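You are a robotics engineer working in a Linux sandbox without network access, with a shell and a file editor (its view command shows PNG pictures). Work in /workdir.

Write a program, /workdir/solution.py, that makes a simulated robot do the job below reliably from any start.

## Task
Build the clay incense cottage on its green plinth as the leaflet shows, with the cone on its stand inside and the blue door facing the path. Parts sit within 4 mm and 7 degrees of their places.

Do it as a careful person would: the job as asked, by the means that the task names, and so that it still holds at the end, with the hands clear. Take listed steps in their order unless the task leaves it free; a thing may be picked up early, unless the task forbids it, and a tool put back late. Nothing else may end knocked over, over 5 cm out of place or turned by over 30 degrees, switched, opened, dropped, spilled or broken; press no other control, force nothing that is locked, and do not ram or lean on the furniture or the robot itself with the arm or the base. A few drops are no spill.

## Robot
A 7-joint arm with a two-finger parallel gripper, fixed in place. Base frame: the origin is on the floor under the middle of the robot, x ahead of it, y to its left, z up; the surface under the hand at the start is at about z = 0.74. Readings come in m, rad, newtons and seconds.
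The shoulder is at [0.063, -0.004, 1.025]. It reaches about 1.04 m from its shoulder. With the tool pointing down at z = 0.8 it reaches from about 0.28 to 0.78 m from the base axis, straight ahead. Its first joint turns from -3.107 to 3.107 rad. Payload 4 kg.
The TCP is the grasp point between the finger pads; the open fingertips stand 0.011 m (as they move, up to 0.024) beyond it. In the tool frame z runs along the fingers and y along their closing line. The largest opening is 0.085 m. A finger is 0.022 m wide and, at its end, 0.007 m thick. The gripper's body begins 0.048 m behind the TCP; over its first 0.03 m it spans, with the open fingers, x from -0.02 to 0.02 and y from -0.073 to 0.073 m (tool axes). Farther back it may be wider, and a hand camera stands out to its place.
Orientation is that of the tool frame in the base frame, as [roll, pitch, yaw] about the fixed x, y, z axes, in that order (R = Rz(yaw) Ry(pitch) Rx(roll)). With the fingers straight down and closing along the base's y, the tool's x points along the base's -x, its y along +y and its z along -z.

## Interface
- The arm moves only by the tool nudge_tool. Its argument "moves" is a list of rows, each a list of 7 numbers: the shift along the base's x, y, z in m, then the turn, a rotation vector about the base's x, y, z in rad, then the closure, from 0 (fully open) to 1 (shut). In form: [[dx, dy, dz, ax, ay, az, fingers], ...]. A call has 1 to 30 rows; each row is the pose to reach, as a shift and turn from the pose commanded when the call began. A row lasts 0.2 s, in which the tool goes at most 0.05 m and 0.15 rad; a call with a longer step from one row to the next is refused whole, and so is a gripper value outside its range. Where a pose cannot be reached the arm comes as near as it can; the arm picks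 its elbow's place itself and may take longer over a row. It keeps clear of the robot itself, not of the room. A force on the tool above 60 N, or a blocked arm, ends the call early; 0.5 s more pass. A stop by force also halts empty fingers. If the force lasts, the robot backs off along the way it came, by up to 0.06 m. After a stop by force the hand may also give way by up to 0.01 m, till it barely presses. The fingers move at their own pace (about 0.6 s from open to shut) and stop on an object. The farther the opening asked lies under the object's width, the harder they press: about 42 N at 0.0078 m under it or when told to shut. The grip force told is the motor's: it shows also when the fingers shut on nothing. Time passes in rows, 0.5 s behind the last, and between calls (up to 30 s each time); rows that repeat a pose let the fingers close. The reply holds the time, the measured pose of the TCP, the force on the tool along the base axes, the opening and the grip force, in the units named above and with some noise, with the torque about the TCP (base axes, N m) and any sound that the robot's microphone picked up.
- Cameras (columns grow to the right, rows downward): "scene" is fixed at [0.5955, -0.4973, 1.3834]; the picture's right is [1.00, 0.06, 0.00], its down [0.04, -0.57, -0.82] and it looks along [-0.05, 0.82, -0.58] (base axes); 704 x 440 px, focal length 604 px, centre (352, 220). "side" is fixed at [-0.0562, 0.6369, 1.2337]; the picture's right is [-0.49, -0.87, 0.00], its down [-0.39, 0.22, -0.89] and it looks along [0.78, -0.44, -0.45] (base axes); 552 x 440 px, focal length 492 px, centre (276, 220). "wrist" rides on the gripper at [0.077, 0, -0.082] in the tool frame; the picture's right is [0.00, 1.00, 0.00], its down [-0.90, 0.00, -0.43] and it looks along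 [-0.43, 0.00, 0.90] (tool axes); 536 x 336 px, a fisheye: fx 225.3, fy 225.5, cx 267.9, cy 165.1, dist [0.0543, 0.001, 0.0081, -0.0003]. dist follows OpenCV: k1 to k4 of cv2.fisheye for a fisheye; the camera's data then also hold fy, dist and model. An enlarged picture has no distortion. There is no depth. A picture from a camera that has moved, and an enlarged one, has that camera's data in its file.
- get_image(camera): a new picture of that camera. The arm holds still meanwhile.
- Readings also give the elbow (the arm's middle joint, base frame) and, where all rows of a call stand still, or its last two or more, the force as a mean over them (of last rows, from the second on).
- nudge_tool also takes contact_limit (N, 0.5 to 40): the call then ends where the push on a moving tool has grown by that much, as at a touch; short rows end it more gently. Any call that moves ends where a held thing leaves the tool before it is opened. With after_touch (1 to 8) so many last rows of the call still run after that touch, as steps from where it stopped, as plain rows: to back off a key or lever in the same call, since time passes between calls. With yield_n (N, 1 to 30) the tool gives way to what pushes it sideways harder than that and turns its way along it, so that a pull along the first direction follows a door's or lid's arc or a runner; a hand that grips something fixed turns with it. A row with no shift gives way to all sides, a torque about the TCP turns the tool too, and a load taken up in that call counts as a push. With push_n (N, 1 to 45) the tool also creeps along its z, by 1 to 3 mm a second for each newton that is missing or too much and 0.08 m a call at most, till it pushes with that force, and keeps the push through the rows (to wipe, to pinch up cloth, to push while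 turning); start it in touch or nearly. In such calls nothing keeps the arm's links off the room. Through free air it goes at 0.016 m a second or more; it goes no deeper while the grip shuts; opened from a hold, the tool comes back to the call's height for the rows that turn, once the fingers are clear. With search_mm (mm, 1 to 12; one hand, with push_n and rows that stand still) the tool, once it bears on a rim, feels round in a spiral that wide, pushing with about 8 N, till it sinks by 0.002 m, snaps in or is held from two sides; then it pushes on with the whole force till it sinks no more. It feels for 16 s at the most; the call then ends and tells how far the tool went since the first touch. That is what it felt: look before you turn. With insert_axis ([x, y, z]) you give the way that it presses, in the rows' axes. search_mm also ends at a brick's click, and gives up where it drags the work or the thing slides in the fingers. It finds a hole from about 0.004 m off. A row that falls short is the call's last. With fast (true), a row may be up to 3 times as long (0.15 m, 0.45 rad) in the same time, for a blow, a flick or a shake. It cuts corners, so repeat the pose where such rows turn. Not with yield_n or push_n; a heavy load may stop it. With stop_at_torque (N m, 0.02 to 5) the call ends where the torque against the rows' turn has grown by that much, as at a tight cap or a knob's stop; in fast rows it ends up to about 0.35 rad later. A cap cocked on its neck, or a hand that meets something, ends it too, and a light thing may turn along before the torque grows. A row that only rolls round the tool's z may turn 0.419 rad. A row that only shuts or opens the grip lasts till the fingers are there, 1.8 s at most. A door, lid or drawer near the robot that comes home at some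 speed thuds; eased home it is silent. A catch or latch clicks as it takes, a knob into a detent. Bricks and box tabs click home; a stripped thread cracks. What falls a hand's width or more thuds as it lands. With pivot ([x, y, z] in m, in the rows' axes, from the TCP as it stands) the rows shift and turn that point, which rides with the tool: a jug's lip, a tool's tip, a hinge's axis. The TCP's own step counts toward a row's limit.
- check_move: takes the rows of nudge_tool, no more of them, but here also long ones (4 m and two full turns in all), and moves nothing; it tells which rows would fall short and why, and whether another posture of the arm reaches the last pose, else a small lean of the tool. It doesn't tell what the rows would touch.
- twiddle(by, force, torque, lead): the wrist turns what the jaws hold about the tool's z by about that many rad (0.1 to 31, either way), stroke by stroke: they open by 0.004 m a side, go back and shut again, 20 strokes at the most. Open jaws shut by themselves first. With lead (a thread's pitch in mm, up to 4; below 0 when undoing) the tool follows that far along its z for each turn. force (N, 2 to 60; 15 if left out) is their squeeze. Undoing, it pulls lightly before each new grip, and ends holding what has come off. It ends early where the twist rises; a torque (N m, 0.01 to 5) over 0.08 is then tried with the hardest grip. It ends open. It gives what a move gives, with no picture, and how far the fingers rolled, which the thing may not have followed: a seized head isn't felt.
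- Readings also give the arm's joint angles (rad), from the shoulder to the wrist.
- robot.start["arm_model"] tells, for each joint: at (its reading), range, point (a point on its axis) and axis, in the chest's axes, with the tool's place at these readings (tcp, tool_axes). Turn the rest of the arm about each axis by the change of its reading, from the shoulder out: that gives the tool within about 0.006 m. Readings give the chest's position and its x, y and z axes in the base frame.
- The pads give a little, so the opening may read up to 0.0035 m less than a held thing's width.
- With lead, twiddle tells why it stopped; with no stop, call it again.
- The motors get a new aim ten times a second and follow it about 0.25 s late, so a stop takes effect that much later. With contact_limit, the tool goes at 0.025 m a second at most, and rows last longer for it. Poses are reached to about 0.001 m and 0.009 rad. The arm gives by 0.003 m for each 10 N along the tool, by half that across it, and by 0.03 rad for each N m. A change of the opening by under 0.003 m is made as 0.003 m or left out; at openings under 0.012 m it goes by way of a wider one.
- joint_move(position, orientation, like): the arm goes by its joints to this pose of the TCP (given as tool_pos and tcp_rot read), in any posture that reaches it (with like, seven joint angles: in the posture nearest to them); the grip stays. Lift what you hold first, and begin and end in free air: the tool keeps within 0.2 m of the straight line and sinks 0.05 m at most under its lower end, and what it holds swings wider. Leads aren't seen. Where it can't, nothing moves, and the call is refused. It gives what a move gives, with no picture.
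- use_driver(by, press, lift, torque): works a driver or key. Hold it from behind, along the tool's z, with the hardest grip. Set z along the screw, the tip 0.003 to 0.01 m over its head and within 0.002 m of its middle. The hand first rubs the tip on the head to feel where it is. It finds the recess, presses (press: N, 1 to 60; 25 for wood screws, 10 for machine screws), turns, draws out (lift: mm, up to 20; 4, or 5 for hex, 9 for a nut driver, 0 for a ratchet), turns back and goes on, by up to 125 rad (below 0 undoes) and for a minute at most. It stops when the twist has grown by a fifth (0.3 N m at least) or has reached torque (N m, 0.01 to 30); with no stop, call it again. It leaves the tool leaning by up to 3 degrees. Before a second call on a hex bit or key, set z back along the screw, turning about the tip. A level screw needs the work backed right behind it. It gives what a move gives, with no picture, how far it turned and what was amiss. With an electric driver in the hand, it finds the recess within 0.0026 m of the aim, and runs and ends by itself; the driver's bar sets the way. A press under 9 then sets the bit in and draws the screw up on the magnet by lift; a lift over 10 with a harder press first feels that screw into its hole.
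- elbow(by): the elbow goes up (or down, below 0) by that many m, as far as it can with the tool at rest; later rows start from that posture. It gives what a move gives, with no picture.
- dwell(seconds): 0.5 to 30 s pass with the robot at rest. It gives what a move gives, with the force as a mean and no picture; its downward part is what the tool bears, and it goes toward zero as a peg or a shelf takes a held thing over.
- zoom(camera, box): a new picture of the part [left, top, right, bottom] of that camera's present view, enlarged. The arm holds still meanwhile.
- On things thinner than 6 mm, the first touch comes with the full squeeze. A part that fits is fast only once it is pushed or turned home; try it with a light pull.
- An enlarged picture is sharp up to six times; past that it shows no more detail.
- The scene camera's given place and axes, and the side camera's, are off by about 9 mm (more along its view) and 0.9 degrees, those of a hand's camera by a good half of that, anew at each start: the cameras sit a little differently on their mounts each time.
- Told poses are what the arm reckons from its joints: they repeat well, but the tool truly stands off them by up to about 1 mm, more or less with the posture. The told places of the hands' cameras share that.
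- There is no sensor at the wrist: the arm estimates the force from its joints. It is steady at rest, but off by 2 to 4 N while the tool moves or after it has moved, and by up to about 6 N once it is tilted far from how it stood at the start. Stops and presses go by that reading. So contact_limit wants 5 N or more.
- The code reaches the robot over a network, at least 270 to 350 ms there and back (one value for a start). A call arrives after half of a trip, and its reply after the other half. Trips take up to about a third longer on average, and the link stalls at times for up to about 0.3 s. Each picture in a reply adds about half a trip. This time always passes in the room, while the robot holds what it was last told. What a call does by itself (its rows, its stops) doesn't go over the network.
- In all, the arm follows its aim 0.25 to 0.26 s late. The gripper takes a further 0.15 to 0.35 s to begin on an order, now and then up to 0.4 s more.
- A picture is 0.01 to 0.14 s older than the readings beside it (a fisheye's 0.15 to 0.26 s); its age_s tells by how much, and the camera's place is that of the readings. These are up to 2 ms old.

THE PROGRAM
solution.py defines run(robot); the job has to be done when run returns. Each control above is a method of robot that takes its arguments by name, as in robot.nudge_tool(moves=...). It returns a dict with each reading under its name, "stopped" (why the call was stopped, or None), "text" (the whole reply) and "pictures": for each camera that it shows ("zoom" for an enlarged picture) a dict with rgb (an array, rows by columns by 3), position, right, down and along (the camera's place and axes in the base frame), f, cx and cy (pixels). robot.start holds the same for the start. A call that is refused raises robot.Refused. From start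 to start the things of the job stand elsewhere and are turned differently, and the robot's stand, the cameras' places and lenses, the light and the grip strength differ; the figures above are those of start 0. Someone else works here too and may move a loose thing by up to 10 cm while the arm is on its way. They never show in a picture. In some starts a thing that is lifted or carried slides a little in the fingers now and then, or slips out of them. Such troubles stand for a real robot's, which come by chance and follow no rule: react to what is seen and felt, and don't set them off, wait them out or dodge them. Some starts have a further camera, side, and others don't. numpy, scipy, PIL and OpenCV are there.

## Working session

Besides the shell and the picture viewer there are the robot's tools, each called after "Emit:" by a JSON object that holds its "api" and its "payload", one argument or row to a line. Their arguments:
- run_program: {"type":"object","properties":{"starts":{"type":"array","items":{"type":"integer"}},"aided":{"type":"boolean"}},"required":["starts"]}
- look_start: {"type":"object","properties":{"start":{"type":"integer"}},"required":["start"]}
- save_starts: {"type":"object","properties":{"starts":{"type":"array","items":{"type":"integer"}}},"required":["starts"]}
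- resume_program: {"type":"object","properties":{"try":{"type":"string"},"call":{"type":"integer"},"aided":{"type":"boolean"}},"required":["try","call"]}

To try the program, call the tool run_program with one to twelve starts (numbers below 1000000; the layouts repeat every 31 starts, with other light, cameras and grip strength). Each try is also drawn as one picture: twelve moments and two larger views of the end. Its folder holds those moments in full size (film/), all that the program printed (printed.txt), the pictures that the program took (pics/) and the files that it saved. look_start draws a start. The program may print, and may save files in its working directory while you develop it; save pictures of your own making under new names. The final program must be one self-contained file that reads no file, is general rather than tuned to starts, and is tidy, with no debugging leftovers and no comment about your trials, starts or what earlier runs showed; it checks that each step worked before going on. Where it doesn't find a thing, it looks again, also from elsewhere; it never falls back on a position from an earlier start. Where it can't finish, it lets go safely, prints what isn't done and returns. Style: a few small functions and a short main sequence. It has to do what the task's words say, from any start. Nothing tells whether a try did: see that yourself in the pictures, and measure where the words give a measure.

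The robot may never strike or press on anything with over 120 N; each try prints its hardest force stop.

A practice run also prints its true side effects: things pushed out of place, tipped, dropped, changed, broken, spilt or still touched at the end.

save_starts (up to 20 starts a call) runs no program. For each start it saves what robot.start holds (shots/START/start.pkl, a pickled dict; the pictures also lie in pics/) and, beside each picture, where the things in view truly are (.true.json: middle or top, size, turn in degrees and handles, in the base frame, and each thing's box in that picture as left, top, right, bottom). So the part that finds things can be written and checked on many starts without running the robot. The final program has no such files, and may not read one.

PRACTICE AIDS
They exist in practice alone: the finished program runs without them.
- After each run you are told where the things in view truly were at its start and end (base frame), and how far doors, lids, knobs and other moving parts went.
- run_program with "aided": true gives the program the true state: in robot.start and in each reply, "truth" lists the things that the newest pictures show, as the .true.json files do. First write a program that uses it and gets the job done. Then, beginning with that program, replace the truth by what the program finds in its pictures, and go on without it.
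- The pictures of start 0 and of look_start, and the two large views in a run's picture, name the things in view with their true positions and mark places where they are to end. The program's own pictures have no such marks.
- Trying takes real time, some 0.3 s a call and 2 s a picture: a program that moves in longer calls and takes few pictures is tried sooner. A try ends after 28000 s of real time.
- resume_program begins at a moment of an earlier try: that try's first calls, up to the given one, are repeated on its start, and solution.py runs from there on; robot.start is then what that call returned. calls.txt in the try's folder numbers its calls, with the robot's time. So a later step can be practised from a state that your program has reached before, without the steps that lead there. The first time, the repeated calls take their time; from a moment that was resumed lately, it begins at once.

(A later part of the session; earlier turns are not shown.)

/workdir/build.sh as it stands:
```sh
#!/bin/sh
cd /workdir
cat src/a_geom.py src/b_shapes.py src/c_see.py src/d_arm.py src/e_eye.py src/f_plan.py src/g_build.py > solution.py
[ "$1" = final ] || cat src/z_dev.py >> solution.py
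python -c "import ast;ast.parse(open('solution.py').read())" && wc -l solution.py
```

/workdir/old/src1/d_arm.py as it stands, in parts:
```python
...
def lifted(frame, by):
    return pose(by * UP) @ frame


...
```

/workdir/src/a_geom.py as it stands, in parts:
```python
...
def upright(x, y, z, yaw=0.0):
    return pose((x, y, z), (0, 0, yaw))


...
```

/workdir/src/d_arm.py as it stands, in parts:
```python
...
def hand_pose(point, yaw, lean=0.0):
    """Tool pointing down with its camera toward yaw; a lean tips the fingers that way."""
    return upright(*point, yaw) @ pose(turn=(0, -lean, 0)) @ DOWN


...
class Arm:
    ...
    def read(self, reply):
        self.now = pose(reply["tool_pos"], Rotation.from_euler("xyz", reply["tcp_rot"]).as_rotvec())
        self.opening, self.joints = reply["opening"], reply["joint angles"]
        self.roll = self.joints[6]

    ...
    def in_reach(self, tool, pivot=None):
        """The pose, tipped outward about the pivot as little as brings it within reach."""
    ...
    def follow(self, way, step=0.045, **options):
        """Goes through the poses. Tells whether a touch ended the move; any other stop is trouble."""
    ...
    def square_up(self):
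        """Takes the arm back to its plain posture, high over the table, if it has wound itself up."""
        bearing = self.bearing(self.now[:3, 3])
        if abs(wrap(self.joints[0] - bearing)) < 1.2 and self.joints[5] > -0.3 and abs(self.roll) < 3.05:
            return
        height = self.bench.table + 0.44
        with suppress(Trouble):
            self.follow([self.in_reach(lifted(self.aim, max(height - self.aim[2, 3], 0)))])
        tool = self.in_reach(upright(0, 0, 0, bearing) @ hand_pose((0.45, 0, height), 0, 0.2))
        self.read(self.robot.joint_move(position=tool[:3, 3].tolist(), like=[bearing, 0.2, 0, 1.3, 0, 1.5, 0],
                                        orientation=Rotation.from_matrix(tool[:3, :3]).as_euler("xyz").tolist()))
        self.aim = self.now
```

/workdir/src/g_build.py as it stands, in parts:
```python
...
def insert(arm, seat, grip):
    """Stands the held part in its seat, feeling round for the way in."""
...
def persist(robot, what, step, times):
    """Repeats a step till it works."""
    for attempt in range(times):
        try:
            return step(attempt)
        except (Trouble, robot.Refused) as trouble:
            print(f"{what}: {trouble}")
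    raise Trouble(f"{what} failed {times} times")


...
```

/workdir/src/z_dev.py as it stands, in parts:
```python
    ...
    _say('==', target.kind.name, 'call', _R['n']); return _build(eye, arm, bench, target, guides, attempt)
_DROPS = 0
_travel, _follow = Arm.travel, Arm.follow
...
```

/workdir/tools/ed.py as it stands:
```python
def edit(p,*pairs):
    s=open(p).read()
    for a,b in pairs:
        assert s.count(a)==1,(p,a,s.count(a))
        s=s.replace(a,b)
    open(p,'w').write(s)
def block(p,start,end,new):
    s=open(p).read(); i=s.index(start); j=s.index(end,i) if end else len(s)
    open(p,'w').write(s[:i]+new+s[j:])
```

```bash
cd /workdir && python - <<'E'
import sys; sys.path.insert(0,'tools')
from ed import *
block('src/d_arm.py','        height = self.bench.table + 0.44',None,'''        height = self.bench.table + 0.44
        tool = self.in_reach(upright(0, 0, 0, bearing) @ hand_pose((0.45, 0, height), 0, 0.2))
        with suppress(Trouble):
            self.follow([self.in_reach(lifted(self.aim, max(height - self.aim[2, 3], 0)))])
        with suppress(self.robot.Refused):
            self.read(self.robot.joint_move(position=tool[:3, 3].tolist(), like=[bearing, 0.2, 0, 1.3, 0, 1.5, 0],
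                                            orientation=Rotation.from_matrix(tool[:3, :3]).as_euler("xyz").tolist()))
            self.aim = self.now
''')
s=open('src/g_build.py').read()
s=s.replace("with suppress(Trouble):","with suppress(Trouble, arm.robot.Refused):").replace("except (Trouble, robot.Refused) as trouble:","except (Trouble, robot.Refused, ValueError, cv2.error) as trouble:")
open('src/g_build.py','w').write(s)
edit('src/z_dev.py',("_DROPS = 0","_DROPS = 2"))
E
./build.sh && python -c "import solution"; awk 'length>120{print FILENAME": "FNR": "length}' src/[a-g]*.py
```

```text
1238 solution.py
src/b_shapes.py: 80: 122
```

Emit:
{"api": "run_program", "payload": {
  "starts": [70,71,50,97,98,100,104,110],
  "aided": true
}}

```text
start 70: the program ran to its end; ended at 1753 s after 938 calls; force stops 0; side effects: none; picture: runs/022_start70/film.png
truly, at the start (base frame, m): cottage plinth middle [0.583, 0.396, 0.75], turned -47.0 degrees; grooved post middle [0.576, 0.087, 0.78], turned 18.0 degrees; grooved post middle [0.665, 0.195, 0.78], turned -113.0 degrees; grooved post middle [0.699, 0.134, 0.78], turned 60.0 degrees; grooved post middle [0.652, 0.3, 0.78], turned -151.0 degrees; square window wall middle [0.352, 0.418, 0.778], turned 47.0 degrees; door wall middle [0.382, 0.389, 0.778], turned 47.0 degrees; square window wall middle [0.413, 0.36, 0.778], turned 47.0 degrees; round window wall middle [0.443, 0.331, 0.778], turned 47.0 degrees; incense stand middle [0.347, 0.583, 0.752], turned -50.0 degrees; incense cone middle [0.292, 0.331, 0.755], turned -56.0 degrees; cottage roof middle [0.85, 0.138, 0.779], turned 151.0 degrees; cottage chimney middle [0.561, 0.239, 0.755], turned 161.0 degrees; hand crank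 middle [0.194, 0.658, 0.751], turned 45.0 degrees; slotted drying block middle [0.397, 0.375, 0.749], turned -43.0 degrees; spacer block middle [0.085, 0.693, 0.758], turned -45.0 degrees
truly, at the end (base frame, m): cottage plinth middle [0.583, 0.396, 0.75], turned -47.0 degrees; grooved post middle [0.588, 0.456, 0.786], turned 44.0 degrees; grooved post middle [0.596, 0.346, 0.787], turned -47.0 degrees; grooved post middle [0.646, 0.393, 0.787], turned 133.0 degrees; grooved post middle [0.538, 0.41, 0.786], turned -138.0 degrees; square window wall middle [0.564, 0.433, 0.791], turned 43.0 degrees; door wall middle [0.567, 0.379, 0.791], turned 132.0 degrees; square window wall middle [0.621, 0.369, 0.791], turned 44.0 degrees; round window wall middle [0.617, 0.424, 0.791], turned -47.0 degrees; incense stand middle [0.591, 0.402, 0.758], turned -76.0 degrees; incense cone middle [0.591, 0.402, 0.78], turned -92.0 degrees; cottage roof middle [0.485, 0.448, 0.812], turned 126.0 degrees; cottage chimney middle [0.561, 0.239, 0.755], turned 161.0 degrees; slotted drying block middle [0.397, 0.375, 0.749], turned -44.0 degrees; cottage leaflet middle [0.86, 0.487, 0.873], turned -47.0 degrees
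691 door wall: DROPPED at 6/20 [0.399 0.386 0.93 ]
799 roof: DROPPED at 18/21 [0.513 0.441 0.975]
935 roof: none is to be seen where the hand can take it
1061 roof: none is to be seen where the hand can take it
joint_move from [ 0.7  0.1  1.2  1.4  0.1  1.6 -1. ]
1200 roof: none is to be seen where the hand can take it
1329 roof: none is to be seen where the hand can take it
1468 roof: none is to be seen where the hand can take it
1604 roof: none is to be seen where the hand can take it
1751 roof: none is to be seen where the hand can take it
1751 Stopped, as roof failed 8 times. Not built in: roof, chimney
pecks 1 1 1 1 1 1 3 1 1 0 1 0 0 0 0 0 0 0 0 pics 267 real 2283

start 71: the program ran to its end; ended at 1463 s after 741 calls; force stops 0; side effects: none; picture: runs/022_start71/film.png
truly, at the start (base frame, m): cottage plinth middle [0.672, 0.195, 0.75], turned -16.0 degrees; grooved post middle [0.727, -0.052, 0.78], turned -164.0 degrees; grooved post middle [0.696, -0.109, 0.78], turned 112.0 degrees; grooved post middle [0.408, 0.159, 0.78], turned -168.0 degrees; grooved post middle [0.45, 0.119, 0.78], turned -75.0 degrees; square window wall middle [0.377, 0.346, 0.778], turned 75.0 degrees; door wall middle [0.417, 0.335, 0.778], turned 75.0 degrees; square window wall middle [0.458, 0.324, 0.778], turned 75.0 degrees; round window wall middle [0.499, 0.314, 0.778], turned 75.0 degrees; incense stand middle [0.439, 0.565, 0.752], turned -48.0 degrees; incense cone middle [0.493, 0.451, 0.755], turned 30.0 degrees; cottage roof middle [0.928, 0.02, 0.779], turned -38.0 degrees; cottage chimney middle [0.342, 0.446, 0.755], turned -139.0 degrees
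truly, at the end (base frame, m): cottage plinth middle [0.672, 0.195, 0.75], turned -16.0 degrees; grooved post middle [0.727, -0.052, 0.78], turned -164.0 degrees; grooved post middle [0.696, -0.109, 0.78], turned 112.0 degrees; grooved post middle [0.408, 0.159, 0.78], turned -168.0 degrees; grooved post middle [0.45, 0.119, 0.78], turned -75.0 degrees; square window wall middle [0.377, 0.346, 0.778], turned 75.0 degrees; door wall middle [0.417, 0.335, 0.778], turned 75.0 degrees; square window wall middle [0.458, 0.324, 0.778], turned 75.0 degrees; round window wall middle [0.499, 0.314, 0.778], turned 75.0 degrees; incense stand middle [0.676, 0.205, 0.758], turned 159.0 degrees; incense cone middle [0.714, 0.332, 0.748], turned -32.0 degrees; cottage roof middle [0.928, 0.02, 0.779], turned -38.0 degrees; cottage chimney middle [0.342, 0.446, 0.755], turned -139.0 degrees; cottage leaflet middle [0.869, 0.362, 0.873], turned -41.0 degrees; slotted drying block middle [0.438, 0.33, 0.749], turned -15.0 degrees
joint_move from [ 2.2 -0.7  1.4  1.2  0.7  2.   2.6]
157 stand: DROPPED at 12/18 [0.538 0.324 0.908]
213 stand: it had to be set down in a handier way first
259 stand: it had to be set down in a handier way first
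344 cone: the fingers did not close on it
740 cone: it does not go into its seat
942 cone: it has slid in the fingers
944 cone: it slipped out of the fingers
1059 cone: none is to be seen where the hand can take it
1189 cone: none is to be seen where the hand can take it
1317 cone: none is to be seen where the hand can take it
1450 cone: none is to be seen where the hand can take it
1450 Stopped, as cone failed 8 times. Not built in: cone, post, post, post, post, round window 
pecks 0 1 1 1 0 36 16 0 0 0 0 0 pics 133 real 1997

start 50: the program ran to its end; ended at 1504 s after 827 calls; force stops 0; side effects: co side1 on the floor; picture: runs/022_start50/film.png
truly, at the start (base frame, m): cottage plinth middle [0.586, 0.2, 0.75], turned -16.0 degrees; grooved post middle [0.381, 0.165, 0.78], turned 14.0 degrees; grooved post middle [0.711, 0.316, 0.78], turned 175.0 degrees; grooved post middle [0.624, 0.003, 0.78], turned 166.0 degrees; grooved post middle [0.77, 0.166, 0.78], turned -44.0 degrees; square window wall middle [0.337, 0.395, 0.778], turned 63.0 degrees; door wall middle [0.374, 0.376, 0.778], turned 63.0 degrees; square window wall middle [0.412, 0.357, 0.778], turned 63.0 degrees; round window wall middle [0.449, 0.338, 0.778], turned 63.0 degrees; incense stand middle [0.487, 0.084, 0.752], turned -58.0 degrees; incense cone middle [0.309, 0.491, 0.755], turned -158.0 degrees; cottage roof middle [0.74, 0.047, 0.779], turned -125.0 degrees; cottage chimney middle [0.574, 0.481, 0.755], turned -70.0 degrees
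truly, at the end (base frame, m): cottage plinth middle [0.586, 0.2, 0.75], turned -16.0 degrees; grooved post middle [0.558, 0.254, 0.786], turned -16.0 degrees; grooved post middle [0.62, 0.165, 0.786], turned 164.0 degrees; grooved post middle [0.539, 0.188, 0.786], turned 164.0 degrees; grooved post middle [0.639, 0.23, 0.786], turned -106.0 degrees; square window wall middle [0.549, 0.22, 0.791], turned 74.0 degrees; door wall middle [0.374, 0.376, 0.778], turned 63.0 degrees; square window wall middle [0.267, -0.083, 0.003], turned 154.0 degrees; round window wall middle [0.599, 0.241, 0.791], turned -16.0 degrees; incense stand middle [0.589, 0.209, 0.758], turned -58.0 degrees; incense cone middle [0.591, 0.209, 0.78], turned 165.0 degrees; cottage roof middle [0.74, 0.047, 0.779], turned -125.0 degrees; cottage chimney middle [0.574, 0.481, 0.755], turned -70.0 degrees; slotted drying block middle [0.393, 0.366, 0.749], turned -27.0 degrees
493 square window wall: DROPPED at 12/14 [0.517 0.115 0.928]
664 square window wall: none is to be seen where the hand can take it
776 square window wall: none is to be seen where the hand can take it
joint_move from [ 0.1  0.  -1.2  1.4 -0.1  1.6  0.8]
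891 square window wall: none is to be seen where the hand can take it
joint_move from [ 0.8  0.1  1.3  1.4  0.1  1.6 -1. ]
1015 square window wall: none is to be seen where the hand can take it
1130 square window wall: none is to be seen where the hand can take it
1256 square window wall: none is to be seen where the hand can take it
1374 square window wall: none is to be seen where the hand can take it
1502 square window wall: none is to be seen where the hand can take it
1502 Stopped, as square window wall failed 8 times. Not built in: square window wall, door wall
pecks 1 1 1 1 1 1 1 0 1 0 0 0 0 0 0 0 0 pics 245 real 1829

start 97: the program ran to its end; ended at 1777 s after 983 calls; force stops 0; side effects: none; picture: runs/022_start97/film.png
truly, at the start (base frame, m): cottage plinth middle [0.66, 0.227, 0.75], turned -35.0 degrees; grooved post middle [0.737, 0.113, 0.78], turned -38.0 degrees; grooved post middle [0.704, 0.03, 0.78], turned 163.0 degrees; grooved post middle [0.801, 0.329, 0.78], turned -86.0 degrees; grooved post middle [0.549, 0.165, 0.78], turned 61.0 degrees; square window wall middle [0.435, 0.45, 0.778], turned 38.0 degrees; door wall middle [0.461, 0.417, 0.778], turned 38.0 degrees; square window wall middle [0.487, 0.384, 0.778], turned 38.0 degrees; round window wall middle [0.513, 0.351, 0.778], turned 38.0 degrees; incense stand middle [0.54, 0.475, 0.752], turned 142.0 degrees; incense cone middle [0.587, 0.422, 0.755], turned -131.0 degrees; cottage roof middle [0.899, 0.024, 0.779], turned -136.0 degrees; cottage chimney middle [0.614, 0.358, 0.755], turned -42.0 degrees; slotted drying block middle [0.474, 0.401, 0.749], turned -52.0 degrees
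truly, at the end (base frame, m): cottage plinth middle [0.66, 0.227, 0.75], turned -35.0 degrees; grooved post middle [0.704, 0.137, 0.765], turned -35.0 degrees; grooved post middle [0.651, 0.287, 0.786], turned -125.0 degrees; grooved post middle [0.681, 0.183, 0.786], turned -35.0 degrees; grooved post middle [0.613, 0.232, 0.786], turned 55.0 degrees; square window wall middle [0.435, 0.45, 0.778], turned 38.0 degrees; door wall middle [0.461, 0.417, 0.778], turned 38.0 degrees; square window wall middle [0.487, 0.384, 0.778], turned 38.0 degrees; round window wall middle [0.513, 0.351, 0.778], turned 38.0 degrees; incense stand middle [0.666, 0.235, 0.758], turned 137.0 degrees; incense cone middle [0.666, 0.235, 0.78], turned -130.0 degrees; cottage roof middle [0.899, 0.024, 0.779], turned -136.0 degrees; cottage chimney middle [0.614, 0.358, 0.755], turned -42.0 degrees; cottage leaflet middle [0.959, 0.433, 0.873], turned -55.0 degrees
204 cone: it has been moved
449 post: DROPPED at 5/10 [0.737 0.112 0.934]
691 post: none is to be seen where the hand can take it
834 post: none is to be seen where the hand can take it
963 post: none is to be seen where the hand can take it
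1109 post: none is to be seen where the hand can take it
1257 post: none is to be seen where the hand can take it
1424 post: none is to be seen where the hand can take it
1605 post: none is to be seen where the hand can take it
1771 post: none is to be seen where the hand can take it
1771 Stopped, as post failed 8 times. Not built in: post, round window wall, square window wall
pecks 1 0 1 1 1 0 1 0 0 0 0 0 0 0 0 pics 307 real 2214

start 98: the program ran to its end; ended at 840 s after 464 calls; force stops 0; side effects: none; picture: runs/022_start98/film.png
truly, at the start (base frame, m): cottage plinth middle [0.552, 0.161, 0.75], turned -47.0 degrees; grooved post middle [0.663, 0.394, 0.78], turned -31.0 degrees; grooved post middle [0.725, 0.086, 0.78], turned -129.0 degrees; grooved post middle [0.716, 0.012, 0.78], turned -28.0 degrees; grooved post middle [0.851, 0.08, 0.78], turned 79.0 degrees; square window wall middle [0.453, 0.449, 0.778], turned 47.0 degrees; door wall middle [0.483, 0.42, 0.778], turned 47.0 degrees; square window wall middle [0.514, 0.392, 0.778], turned 47.0 degrees; round window wall middle [0.545, 0.363, 0.778], turned 47.0 degrees; incense stand middle [0.68, 0.256, 0.752], turned 133.0 degrees; incense cone middle [0.698, 0.529, 0.755], turned -170.0 degrees; cottage roof middle [0.759, 0.206, 0.779], turned -140.0 degrees; cottage chimney middle [0.636, 0.303, 0.755], turned 125.0 degrees; slotted drying block middle [0.499, 0.406, 0.749], turned -43.0 degrees
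truly, at the end (base frame, m): cottage plinth middle [0.552, 0.161, 0.75], turned -47.0 degrees; grooved post middle [0.612, 0.16, 0.786], turned -46.0 degrees; grooved post middle [0.556, 0.222, 0.786], turned -137.0 degrees; grooved post middle [0.563, 0.113, 0.786], turned 43.0 degrees; grooved post middle [0.506, 0.175, 0.786], turned 133.0 degrees; square window wall middle [0.531, 0.199, 0.791], turned 43.0 degrees; door wall middle [0.535, 0.145, 0.791], turned 133.0 degrees; square window wall middle [0.588, 0.137, 0.791], turned 43.0 degrees; round window wall middle [0.584, 0.191, 0.791], turned -47.0 degrees; incense stand middle [0.56, 0.168, 0.758], turned 151.0 degrees; incense cone middle [0.561, 0.168, 0.78], turned -131.0 degrees; cottage roof middle [0.56, 0.169, 0.857], turned 133.0 degrees; cottage chimney middle [0.56, 0.17, 0.903], turned 125.0 degrees; slotted drying block middle [0.499, 0.406, 0.749], turned -43.0 degrees
161 stand: DROPPED at 3/13 [0.682 0.256 0.857]
725 roof: DROPPED at 1/22 [0.759 0.205 0.85 ]
838 The cottage is built.
pecks 0 1 1 1 1 1 1 1 1 1 1 0 1 1 pics 110 real 1151

start 100: the program ran to its end; ended at 1921 s after 998 calls; force stops 0; side effects: none; picture: runs/022_start100/film.png
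truly, at the start (base frame, m): cottage plinth middle [0.573, 0.201, 0.75], turned -11.0 degrees; grooved post middle [0.348, 0.334, 0.78], turned 42.0 degrees; grooved post middle [0.721, 0.245, 0.78], turned 173.0 degrees; grooved post middle [0.657, 0.089, 0.78], turned 69.0 degrees; grooved post middle [0.647, -0.016, 0.78], turned 154.0 degrees; square window wall middle [0.394, 0.424, 0.778], turned 36.0 degrees; door wall middle [0.419, 0.39, 0.778], turned 36.0 degrees; square window wall middle [0.444, 0.356, 0.778], turned 36.0 degrees; round window wall middle [0.468, 0.322, 0.778], turned 36.0 degrees; incense stand middle [0.545, 0.45, 0.752], turned 93.0 degrees; incense cone middle [0.42, 0.587, 0.755], turned 163.0 degrees; cottage roof middle [0.842, 0.168, 0.779], turned 9.0 degrees; cottage chimney middle [0.512, 0.516, 0.755], turned -137.0 degrees; slotted drying block middle [0.431, 0.373, 0.749], turned -54.0 degrees
truly, at the end (base frame, m): cottage plinth middle [0.573, 0.201, 0.75], turned -11.0 degrees; grooved post middle [0.623, 0.236, 0.786], turned 168.0 degrees; grooved post middle [0.609, 0.168, 0.786], turned 169.0 degrees; grooved post middle [0.527, 0.185, 0.786], turned 79.0 degrees; grooved post middle [0.541, 0.252, 0.786], turned 169.0 degrees; square window wall middle [0.534, 0.219, 0.791], turned 78.0 degrees; door wall middle [0.568, 0.176, 0.791], turned -12.0 degrees; square window wall middle [0.615, 0.202, 0.791], turned 78.0 degrees; round window wall middle [0.582, 0.243, 0.791], turned -11.0 degrees; incense stand middle [0.575, 0.21, 0.758], turned 57.0 degrees; incense cone middle [0.575, 0.21, 0.78], turned 93.0 degrees; cottage roof middle [0.574, 0.21, 0.857], turned -11.0 degrees; cottage chimney middle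 [0.574, 0.21, 0.903], turned -148.0 degrees; slotted drying block middle [0.431, 0.373, 0.749], turned -54.0 degrees
207 cone: DROPPED at 4/18 [0.419 0.587 0.877]
243 cone: it slipped out of the fingers
381 cone: it had to be set down in a handier way first
joint_move from [ 0.9  0.3 -0.2  1.5  0.1  0.5 -0. ]
576 post: DROPPED at 3/16 [0.347 0.334 0.881]
808 post: none is to be seen where the hand can take it
968 post: none is to be seen where the hand can take it
1126 post: none is to be seen where the hand can take it
1290 post: none is to be seen where the hand can take it
1459 post: it had to be set down in a handier way first
joint_move from [-0.   0.1 -0.   1.6  0.   0.7 -0. ]
1518 post: it had to be set down in a handier way first
1918 The cottage is built.
pecks 1 0 0 1 1 1 1 0 1 0 0 0 0 1 1 1 1 1 1 1 1 1 pics 280 real 2442

start 104: the program ran to its end; ended at 1252 s after 692 calls; force stops 0; side effects: none; picture: runs/022_start104/film.png
truly, at the start (base frame, m): cottage plinth middle [0.623, -0.01, 0.75], turned -147.0 degrees; grooved post middle [0.455, -0.091, 0.78], turned 62.0 degrees; grooved post middle [0.411, 0.165, 0.78], turned 36.0 degrees; grooved post middle [0.688, -0.258, 0.78], turned 127.0 degrees; grooved post middle [0.473, 0.029, 0.78], turned -118.0 degrees; square window wall middle [0.573, 0.278, 0.778], turned -6.0 degrees; door wall middle [0.568, 0.236, 0.778], turned -6.0 degrees; square window wall middle [0.564, 0.195, 0.778], turned -6.0 degrees; round window wall middle [0.56, 0.153, 0.778], turned -6.0 degrees; incense stand middle [0.441, 0.265, 0.752], turned 55.0 degrees; incense cone middle [0.485, 0.095, 0.755], turned -174.0 degrees; cottage roof middle [0.543, -0.286, 0.779], turned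 -27.0 degrees; cottage chimney middle [0.672, 0.321, 0.755], turned -110.0 degrees; slotted drying block middle [0.566, 0.216, 0.749], turned -96.0 degrees
truly, at the end (base frame, m): cottage plinth middle [0.623, -0.01, 0.75], turned -147.0 degrees; grooved post middle [0.613, -0.069, 0.786], turned 124.0 degrees; grooved post middle [0.683, -0.023, 0.786], turned 33.0 degrees; grooved post middle [0.645, 0.034, 0.786], turned -146.0 degrees; grooved post middle [0.575, -0.012, 0.786], turned -56.0 degrees; square window wall middle [0.664, 0.006, 0.791], turned -56.0 degrees; door wall middle [0.61, 0.012, 0.791], turned 33.0 degrees; square window wall middle [0.595, -0.041, 0.791], turned -56.0 degrees; round window wall middle [0.648, -0.045, 0.791], turned 34.0 degrees; incense stand middle [0.629, -0.017, 0.758], turned 20.0 degrees; incense cone middle [0.629, -0.017, 0.78], turned 174.0 degrees; cottage roof middle [0.629, -0.017, 0.857], turned 34.0 degrees; cottage chimney middle [0.629, -0.017, 0.903], turned -140.0 degrees; slotted drying block middle [0.566, 0.216, 0.749], turned -96.0 degrees; cottage leaflet middle [0.883, 0.054, 0.873], turned -92.0 degrees
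151 stand: DROPPED at 5/16 [0.442 0.266 0.909]
702 square window wall: DROPPED at 8/15 [0.55  0.142 0.93 ]
929 square window wall: it had to be set down in a handier way first
984 square window wall: it had to be set down in a handier way first
1250 The cottage is built.
pecks 0 1 1 3 1 1 1 1 1 0 1 1 1 1 1 5 pics 166 real 1742

start 110: the program ran to its end; ended at 1645 s after 918 calls; force stops 0; side effects: none; picture: runs/022_start110/film.png
truly, at the start (base frame, m): cottage plinth middle [0.565, 0.159, 0.75], turned -33.0 degrees; grooved post middle [0.347, 0.306, 0.78], turned 121.0 degrees; grooved post middle [0.396, 0.251, 0.78], turned -126.0 degrees; grooved post middle [0.795, 0.127, 0.78], turned -146.0 degrees; grooved post middle [0.446, 0.429, 0.78], turned -153.0 degrees; square window wall middle [0.279, 0.484, 0.778], turned 45.0 degrees; door wall middle [0.308, 0.454, 0.778], turned 45.0 degrees; square window wall middle [0.338, 0.424, 0.778], turned 45.0 degrees; round window wall middle [0.367, 0.394, 0.778], turned 45.0 degrees; incense stand middle [0.441, 0.528, 0.752], turned -6.0 degrees; incense cone middle [0.278, 0.34, 0.755], turned 51.0 degrees; cottage roof middle [0.61, 0.406, 0.779], turned 146.0 degrees; cottage chimney middle [0.508, 0.318, 0.755], turned 138.0 degrees; slotted drying block middle [0.323, 0.439, 0.749], turned -45.0 degrees
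truly, at the end (base frame, m): cottage plinth middle [0.565, 0.159, 0.75], turned -33.0 degrees; grooved post middle [0.553, 0.218, 0.786], turned -33.0 degrees; grooved post middle [0.516, 0.161, 0.786], turned -123.0 degrees; grooved post middle [0.624, 0.173, 0.786], turned -122.0 degrees; grooved post middle [0.587, 0.116, 0.786], turned -123.0 degrees; square window wall middle [0.534, 0.19, 0.791], turned 57.0 degrees; door wall middle [0.551, 0.138, 0.791], turned 148.0 degrees; square window wall middle [0.606, 0.145, 0.791], turned 58.0 degrees; round window wall middle [0.589, 0.195, 0.791], turned -32.0 degrees; incense stand middle [0.57, 0.167, 0.758], turned -41.0 degrees; incense cone middle [0.57, 0.168, 0.78], turned -41.0 degrees; cottage roof middle [0.623, 0.331, 0.772], turned 124.0 degrees; cottage chimney middle [0.498, 0.334, 0.749], turned -159.0 degrees; cottage leaflet middle [0.766, 0.565, 0.873], turned -37.0 degrees
299 post: DROPPED at 7/13 [0.399 0.255 0.935]
353 post: it had to be set down in a handier way first
771 roof: DROPPED at 9/16 [0.547 0.269 0.953]
892 roof: none is to be seen where the hand can take it
1010 roof: none is to be seen where the hand can take it
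1134 roof: none is to be seen where the hand can take it
1257 roof: none is to be seen where the hand can take it
1385 roof: none is to be seen where the hand can take it
1510 roof: none is to be seen where the hand can take it
1643 roof: none is to be seen where the hand can take it
1643 Stopped, as roof failed 8 times. Not built in: roof, chimney
pecks 1 1 1 0 1 1 1 1 1 1 1 1 0 0 0 0 0 0 0 0 pics 266 real 2037
```

```bash
cd /workdir && awk '$1>207 && $1<300' runs/022_start100/log.txt | grep -v -E "FAILED|plinth" | cut -c1-330; echo; awk '$1>259 && $1<420 || $1>915 && $1<950' runs/022_start71/log.txt | grep -v -E "FAILED|plinth" | cut -c1-200
```

```text
 207.4 PRINT cone: DROPPED at 4/18 [0.419 0.587 0.877]
 207.4 == cone call 100
 224.0    #31 loose_parts/inspect cone [0.474 0.622 0.746] y-60 TILT92 q0.96 err [-1. -1. -2.] y120.0 t92 d [0.1 0.1 0. ]
 224.0  inspect cone [0.475 0.622 0.746] y-59 TILT92 q0.86 err [-0. -1. -2.] y120.0 t92 -> True
 224.0  plan tilt 0.80 twists -0.6 1.3 width 16 seat [0.42  0.59  0.738] up 1.0
 228.8    #32 fetch/pick_up cone [0.474 0.622 0.746] y-60 TILT92 q0.96 err [-1. -1. -2.] y120.0 t92 d [-0. -0.  0.]
 234.0    #33 fetch/pick_up cone [0.474 0.623 0.746] y-60 TILT92 q0.98 err [-1. -0. -2.] y120.0 t92 d [-0.1  0.1  0. ]
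 243.1    !! 118 stopped in row 18: the held thing left the tool; the commanded pose is now the measured one , 0.0, 0.0], [0.0, 1.0, 0.0], [0.0, 0.0, 1.0]] heard: thud stopped in row 18: the held thing left the tool; the commanded pose is now the measured one [1.4 0.9 0.3 1.1 0.5 1.  0. ] [0.435 0.608 0.904] 0.0 [1. 0. 1.]
 243.1 PRINT cone: it slipped out of the fingers
 243.1 == cone call 118

 259.3 PRINT stand: it had to be set down in a handier way first
 259.3 == stand call 122
 280.8    #35 loose_parts/inspect stand [0.441 0.57  0.752] y0 q0.99 d [-0.  -0.1  0. ]
 280.8  inspect stand [0.441 0.57  0.752] y0 q0.94 -> True
 280.8  plan tilt 0.00 twists 0.1 -0.1 width 32 seat [0.676 0.206 0.746] up 1.0
 287.5    #36 fetch/pick_up stand [0.441 0.57  0.752] y-2 q0.99 d [ 0.1 -0.2  0. ]
 291.8    #37 fetch/pick_up stand [0.441 0.57  0.752] y-4 q0.94 d [-0.2  0.   0. ]
 302.1    #38 offset_of hole [0.675 0.206 0.755] y-16 q0.99 d [-0.2  0.2  0. ]
 313.4    peck [ 0.2 -0.6  0.3] rim 12 open 31.2 [-0. -2.  2.] call 148
 318.3    #39 offset_of stand [0.676 0.206 0.758] y-19 q0.99 err [2. 1. 0.] y159.0 t180 d [ 0.1 -0.1  0. ]
 318.3 == cone call 152
 328.3    #41 loose_parts/inspect cone [0.494 0.452 0.755] y1 q0.98 err [ 1.  1. -0.] y30.0 t0 d [-0.1 -0.1  0. ]
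 328.3  inspect cone [0.495 0.452 0.755] y0 q0.79 err [ 2.  1. -0.] y30.0 t0 -> True
 328.3  plan tilt 0.10 twists -0.0 -0.1 width 16 seat [0.675 0.206 0.765] up 1.0
 334.1    #42 fetch/pick_up cone [0.494 0.452 0.755] y1 q0.99 err [ 1.  1. -0.] y30.0 t0 d [-0.1  0.1  0. ]
 338.3    #43 fetch/pick_up cone [0.494 0.452 0.755] y-47 q0.99 err [ 1.  1. -0.] y30.0 t0 d [0.  0.4 0. ]
 344.2 PRINT cone: the fingers did not close on it
 344.2 == cone call 167
 362.2    #46 loose_parts/inspect cone [0.424 0.421 0.755] y-18 q0.98 err [ 0.  1. -0.] y28.0 t0 d [-0.1 -0.   0. ]
 362.2  inspect cone [0.425 0.422 0.755] y0 q0.78 err [ 1.  2. -0.] y28.0 t0 -> True
 362.2  plan tilt 0.10 twists 0.1 -0.1 width 16 seat [0.675 0.206 0.765] up 1.0
 368.9    #47 fetch/pick_up cone [0.424 0.421 0.755] y-18 q0.99 err [ 0.  1. -0.] y28.0 t0 d [-0.   0.3  0. ]
 373.1    #48 fetch/pick_up cone [0.424 0.421 0.755] y5 q0.99 err [ 0.  1. -0.] y28.0 t0 d [-0.1 -0.1  0. ]
 382.3    #49 offset_of stand [0.675 0.206 0.758] y-16 q0.99 err [1. 1. 0.] y159.0 t180 d [-0.  -0.2  0. ]
 395.2    peck [ 0.5 -0.5  5.8] rim 6 open 15.2 [-1. -0.  2.] call 194
 405.4    peck [1.1 0.1 5.8] rim 6 open 15.2 [-0. -2.  3.] call 200
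 418.0    peck [-0.3  0.2  5.9] rim 6 open 15.2 [ 0. -1.  1.] call 208
 919.9    peck [-0.1 -0.1  7.6] rim 6 open 14.7 [-0. -1.  2.] call 492
 928.5    peck [-0.  -0.7  7.5] rim 6 open 14.7 [-0.  0.  2.] call 497
 940.4    peck [-0.8  0.1  9.1] rim 6 open 14.5 [ 1. -1.  2.] call 505
 942.0 PRINT cone: it has slid in the fingers
 942.0 == cone call 506
 944.1    !! 507 stopped in row 6: the held thing left the tool; the commanded pose is now the measured one  0.0], [0.0, 1.0, 0.0001], [0.0, -0.0001, 1.0]] heard: thud stopped in row 6: the held thing
 944.1 PRINT cone: it slipped out of the fingers
 944.1 == cone call 507
```

```bash
cd /workdir && for f in runs/01[6-9]_*/log.txt runs/02*/log.txt; do awk -v f=$f '/== /{k=$3} /it has slid/{s=1} s&&/peck.*rim 0 /{gsub(/[\[\]]/," "); printf "%s:%s:%s ", substr(f,6,12), k, $5; s=0}' $f; done | sed 's/_start//g; s#/[a-z.]*:#:#g'; echo; grep -h "rim 68" runs/01[6-9]_*/log.txt runs/02*/log.txt | awk '{gsub(/[\[\]]/," "); if (($5>3 && $5<60) || $5>72) printf "%s ", $5}'
```

```text
01610:post:8.6 01714:post:10.6 01734:post:6.7 01734:roof:12.4 01736:post:8.4 01844:post:4.2 01964:post:10.4 01964:post:10.4 01964:post:10.3 02063:cone:5.2 02068:roof:5.3 02070:post:-0.2 02070:post:0.1 02070:post:-0.1 02174:post:11.9 02174:roof:6.5 02177:roof:11.7 02180:post:0.1 
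87.2 87.1 87.3 87.1 87.3 87.1 87. 86.9 87. 87.1 86.8 87.1 87. 87. 86.8 87.1 86.8 86.9 86.6 87.2 87. 86.6 86.8 87. 87.1 90.6 90.9 90.6 90.6 90.9 90.2 90.4 90.2 90.4 90.3 90.1 90.4 90.2 90.1 90.6 90.2 90. 90. 90.2 89.8 89.9 90.2 89.9 89.8 89.7 4.1 6.4 92.4 3.9 93.5 5.9 4.1 3.8 6.4 4.7 6.5 11.1 6.8 5.3 5.3 5.4 4.2 4.4 5.4 6.8 25.1 3.8 5.3 4.2 
```

```bash
cd /workdir && wc -l src/*.py && cat build.sh && cat src/a_geom.py src/b_shapes.py
```

```text
   80 src/a_geom.py
   96 src/b_shapes.py
  276 src/c_see.py
  254 src/d_arm.py
   75 src/e_eye.py
   64 src/f_plan.py
  297 src/g_build.py
   96 src/z_dev.py
 1238 total
#!/bin/sh
cd /workdir
cat src/a_geom.py src/b_shapes.py src/c_see.py src/d_arm.py src/e_eye.py src/f_plan.py src/g_build.py > solution.py
[ "$1" = final ] || cat src/z_dev.py >> solution.py
python -c "import ast;ast.parse(open('solution.py').read())" && wc -l solution.py
"""Builds the clay incense cottage on its plinth, guided by the wrist camera."""
from contextlib import suppress
from dataclasses import dataclass
from functools import cache, cached_property, partial
from itertools import combinations, product

import cv2
import numpy as np
from scipy.ndimage import gaussian_filter1d, map_coordinates
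from scipy.optimize import least_squares
from scipy.spatial import ConvexHull
from scipy.spatial.transform import Rotation

MM = 0.001
UP = np.array([0.0, 0.0, 1.0])
inverse, norm = np.linalg.inv, np.linalg.norm


class Trouble(Exception):
    """A step went wrong; the message says how."""


# ---------------------------------------------------------------- geometry

def pose(shift=(0, 0, 0), turn=(0, 0, 0)):
    """4 x 4 pose from a shift and a rotation vector."""
    out = np.eye(4)
    out[:3, :3] = Rotation.from_rotvec(turn).as_matrix()
    out[:3, 3] = shift
    return out


def upright(x, y, z, yaw=0.0):
    return pose((x, y, z), (0, 0, yaw))


def lifted(frame, by):
    return pose(by * UP) @ frame


def apply(frame, points):
    return np.asarray(points) @ frame[:3, :3].T + frame[:3, 3]


def turn_between(start, goal):
    """The rotation vector, in base axes, that turns start into goal."""
    return Rotation.from_matrix(goal[:3, :3] @ start[:3, :3].T).as_rotvec()


def wrap(angle, period=2 * np.pi):
    return (angle + period / 2) % period - period / 2


def angles(count, period=2 * np.pi):
    return np.arange(count) * period / count


def disc(radius, z, x=0.0, y=0.0):
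    """Rim points of a level disc; sizes in mm."""
    return np.array([(x + radius * np.cos(a), y + radius * np.sin(a), z) for a in angles(32)]) * MM


def plate(half_x, half_y, z, x=0.0, y=0.0, corner=0.0):
    """Rim points of a level rectangle with cut corners; sizes in mm."""
    cuts = {(corner, 0.0), (0.0, corner), (0.3 * corner, 0.3 * corner)}
    return np.array([(x + i * (half_x - u), y + j * (half_y - v), z)
                     for i in (-1, 1) for j in (-1, 1) for u, v in sorted(cuts)]) * MM


def solid(*sections):
    return np.vstack(sections)


def faces_of(points):
    """Planes of the convex hull, as rows of outward normal and offset."""
    return np.unique(ConvexHull(points).equations.round(6), axis=0)


def outside_by(faces, points):
    return (points @ faces[:, :-1].T + faces[:, -1]).max(1)


# ---------------------------------------------------------------- the kit
# A part's origin is the middle of its foot. The plinth's is the middle of its round hole,
# level with its top, and its path runs toward -y.

class Shape:
    """Convex pieces of one colour."""

    def __init__(self, colour, *pieces):
        self.colour, self.pieces, self.points = colour, pieces, np.vstack(pieces)
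        self.middle = (self.points.min(0) + self.points.max(0)) / 2
        self.radius = norm(self.points - self.middle, axis=1).max()

    @cached_property
    def faces(self):
        return [faces_of(piece) for piece in self.pieces]

    def resting(self, roll=0.0, floor=0.0):
        """Its pose, rolled about x, over a spot of the table."""
        rolled = pose(turn=(roll, 0, 0)) @ pose(-self.middle)
        return lifted(rolled, floor - apply(rolled, self.points)[:, 2].min())


@dataclass
class Grip:
    spins: np.ndarray   # the ways round the part's axis
    width: float        # between the pads
    tip: float          # the fingertips stay this far above the foot
    lean: float = -1.6  # the hand leans no farther back than this
    roll: float = 0.0   # about the fingers' own direction


@dataclass(eq=False)
class Kind:
    name: str
    shape: Shape
    rests: list         # (pose over a spot of the table, the turn after which it looks the same)
    grips: tuple = ()   # the first builds it in, the others move it when it has fallen
    sink: float = 0.0   # how deep it goes into its seat
    turns: int = 1      # ways it fits its seat
    mark: Shape = None  # points of another colour that tell it from its like, or which way it faces
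    top: Shape = None   # what shows best of it while it stands


def by_ends(shape, spins):
    """Grips from foot to top, for a part that lies with its side against something."""
    height = shape.points[:, 2].max()
    return [Grip(spins, height, height / 2 - 11 * MM, np.pi / 2, side * np.pi / 2) for side in (-1, 1)]


def round_part(name, shape, width, tip, sink, roll):
    grips = [Grip(angles(24), width * MM, above * MM) for above in (tip, 2)] + by_ends(shape, angles(24))
    return Kind(name, shape, [(shape.resting(), 0), (shape.resting(roll), 2 * np.pi)], grips, sink * MM, 24)


def wall(name, shape, colour, height):
    """It stands or leans in its slot, or lies. It is taken by its faces, or else by its edges."""
    rests = [(shape.resting(0, 5 * MM), np.pi), (shape.resting(0.45, 5 * MM), 2 * np.pi),
             (shape.resting(np.pi / 2), 2 * np.pi)]
    across = angles(2) + np.pi / 2
    grips = [Grip(angles(2), 6 * MM, 30 * MM), Grip(across, np.ptp(shape.points[:, 0]), 25 * MM)]
    grips += by_ends(shape, across)
    mark = Shape(colour, *(plate(6, 0, height + z) for z in (-6, 0, 6)))
    return Kind(name, shape, rests, grips, 68 * MM, 2, mark, Shape("bright", shape.points[shape.points[:, 2] > 0]))


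def standing(name, shape, period, **rest):
    return Kind(name, shape, [(shape.resting(), period)], **rest)


SOCKETS = [(x, y) for x in (-42, 42) for y in (-34, 34)]
HOLES = Shape("hole", *(plate(10.7, 10.7, -2.3, x, y) for x, y in SOCKETS), disc(17, -2.3))
LONG_WALL, SHORT_WALL = (Shape("white", solid(plate(half, 2.9, 0), plate(half, 2.9, 65.3))) for half in (35.6, 27.6))
POST_SHAPE = Shape("brown", solid(plate(5.5, 5.5, 0), plate(5.5, 5.5, 79.4)), *(
    solid(*(plate(h, h, z, x, y, 1.5) for h, z in ((2.2, 0), (3.2, 1.5), (3.2, 78), (2.2, 79.4))))
    for x, y in product((-6.7, 6.7), repeat=2)))

PLINTH = standing("plinth", Shape("green", solid(plate(80, 75, -18, 0, -10, 4), plate(80, 75, -1, 0, -10, 4))),
                  2 * np.pi, mark=Shape("white", plate(4, 1, 1, 0, -49), plate(3, 1, 1, 5, -63), plate(2, 1, 1, -2, -75)))
BLOCK = standing("drying block", Shape("beech", solid(plate(85, 44, 0), plate(85, 44, 18))), np.pi)
LEAFLET = standing("leaflet", Shape("white", solid(plate(210, 96, 0), plate(210, 4, 265, 0, 92))), 2 * np.pi)
STAND = round_part("stand", Shape("blue", solid(disc(14.5, 0), disc(16, 2), disc(16, 22.5), disc(14, 25))),
                   32, 15, 12, np.pi / 2)
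CONE = round_part("cone", Shape("purple", solid(disc(8.1, 0), disc(7.5, 17), disc(2.4, 30.3))), 16, 9, 6, 1.6)
CHIMNEY = round_part("chimney", Shape("orange", solid(disc(8.1, 0), disc(8.1, 24)),
                                      solid(disc(10.4, 24), disc(10.4, 28.5), disc(9.6, 29.3))), 21, 12, 8, 1.48)
POST = Kind("post", POST_SHAPE, [(POST_SHAPE.resting(), np.pi / 2), (POST_SHAPE.resting(np.pi / 2), np.pi)],
            [Grip(angles(4), 20 * MM, tip * MM) for tip in (40, 30)], 12 * MM, 4)
ROUND_WALL = wall("round window wall", LONG_WALL, "red", 38)
SQUARE_WALL = wall("square window wall", SHORT_WALL, "yellow", 38)
DOOR_WALL = wall("door wall", LONG_WALL, "blue", 28)
ROOF = standing("roof", Shape("red", solid(plate(60.5, 52.4, 0), plate(60.5, 52.4, 14), plate(13.5, 13.5, 55)),
                              solid(plate(14, 14, 50), plate(14, 14, 77.5))),
                np.pi, grips=[Grip(angles(4), 28 * MM, 58 * MM, lean=0.0)], sink=8 * MM, turns=2)
LOOSE = [PLINTH, BLOCK, STAND, CONE, POST, ROUND_WALL, SQUARE_WALL, DOOR_WALL, ROOF, CHIMNEY]
```

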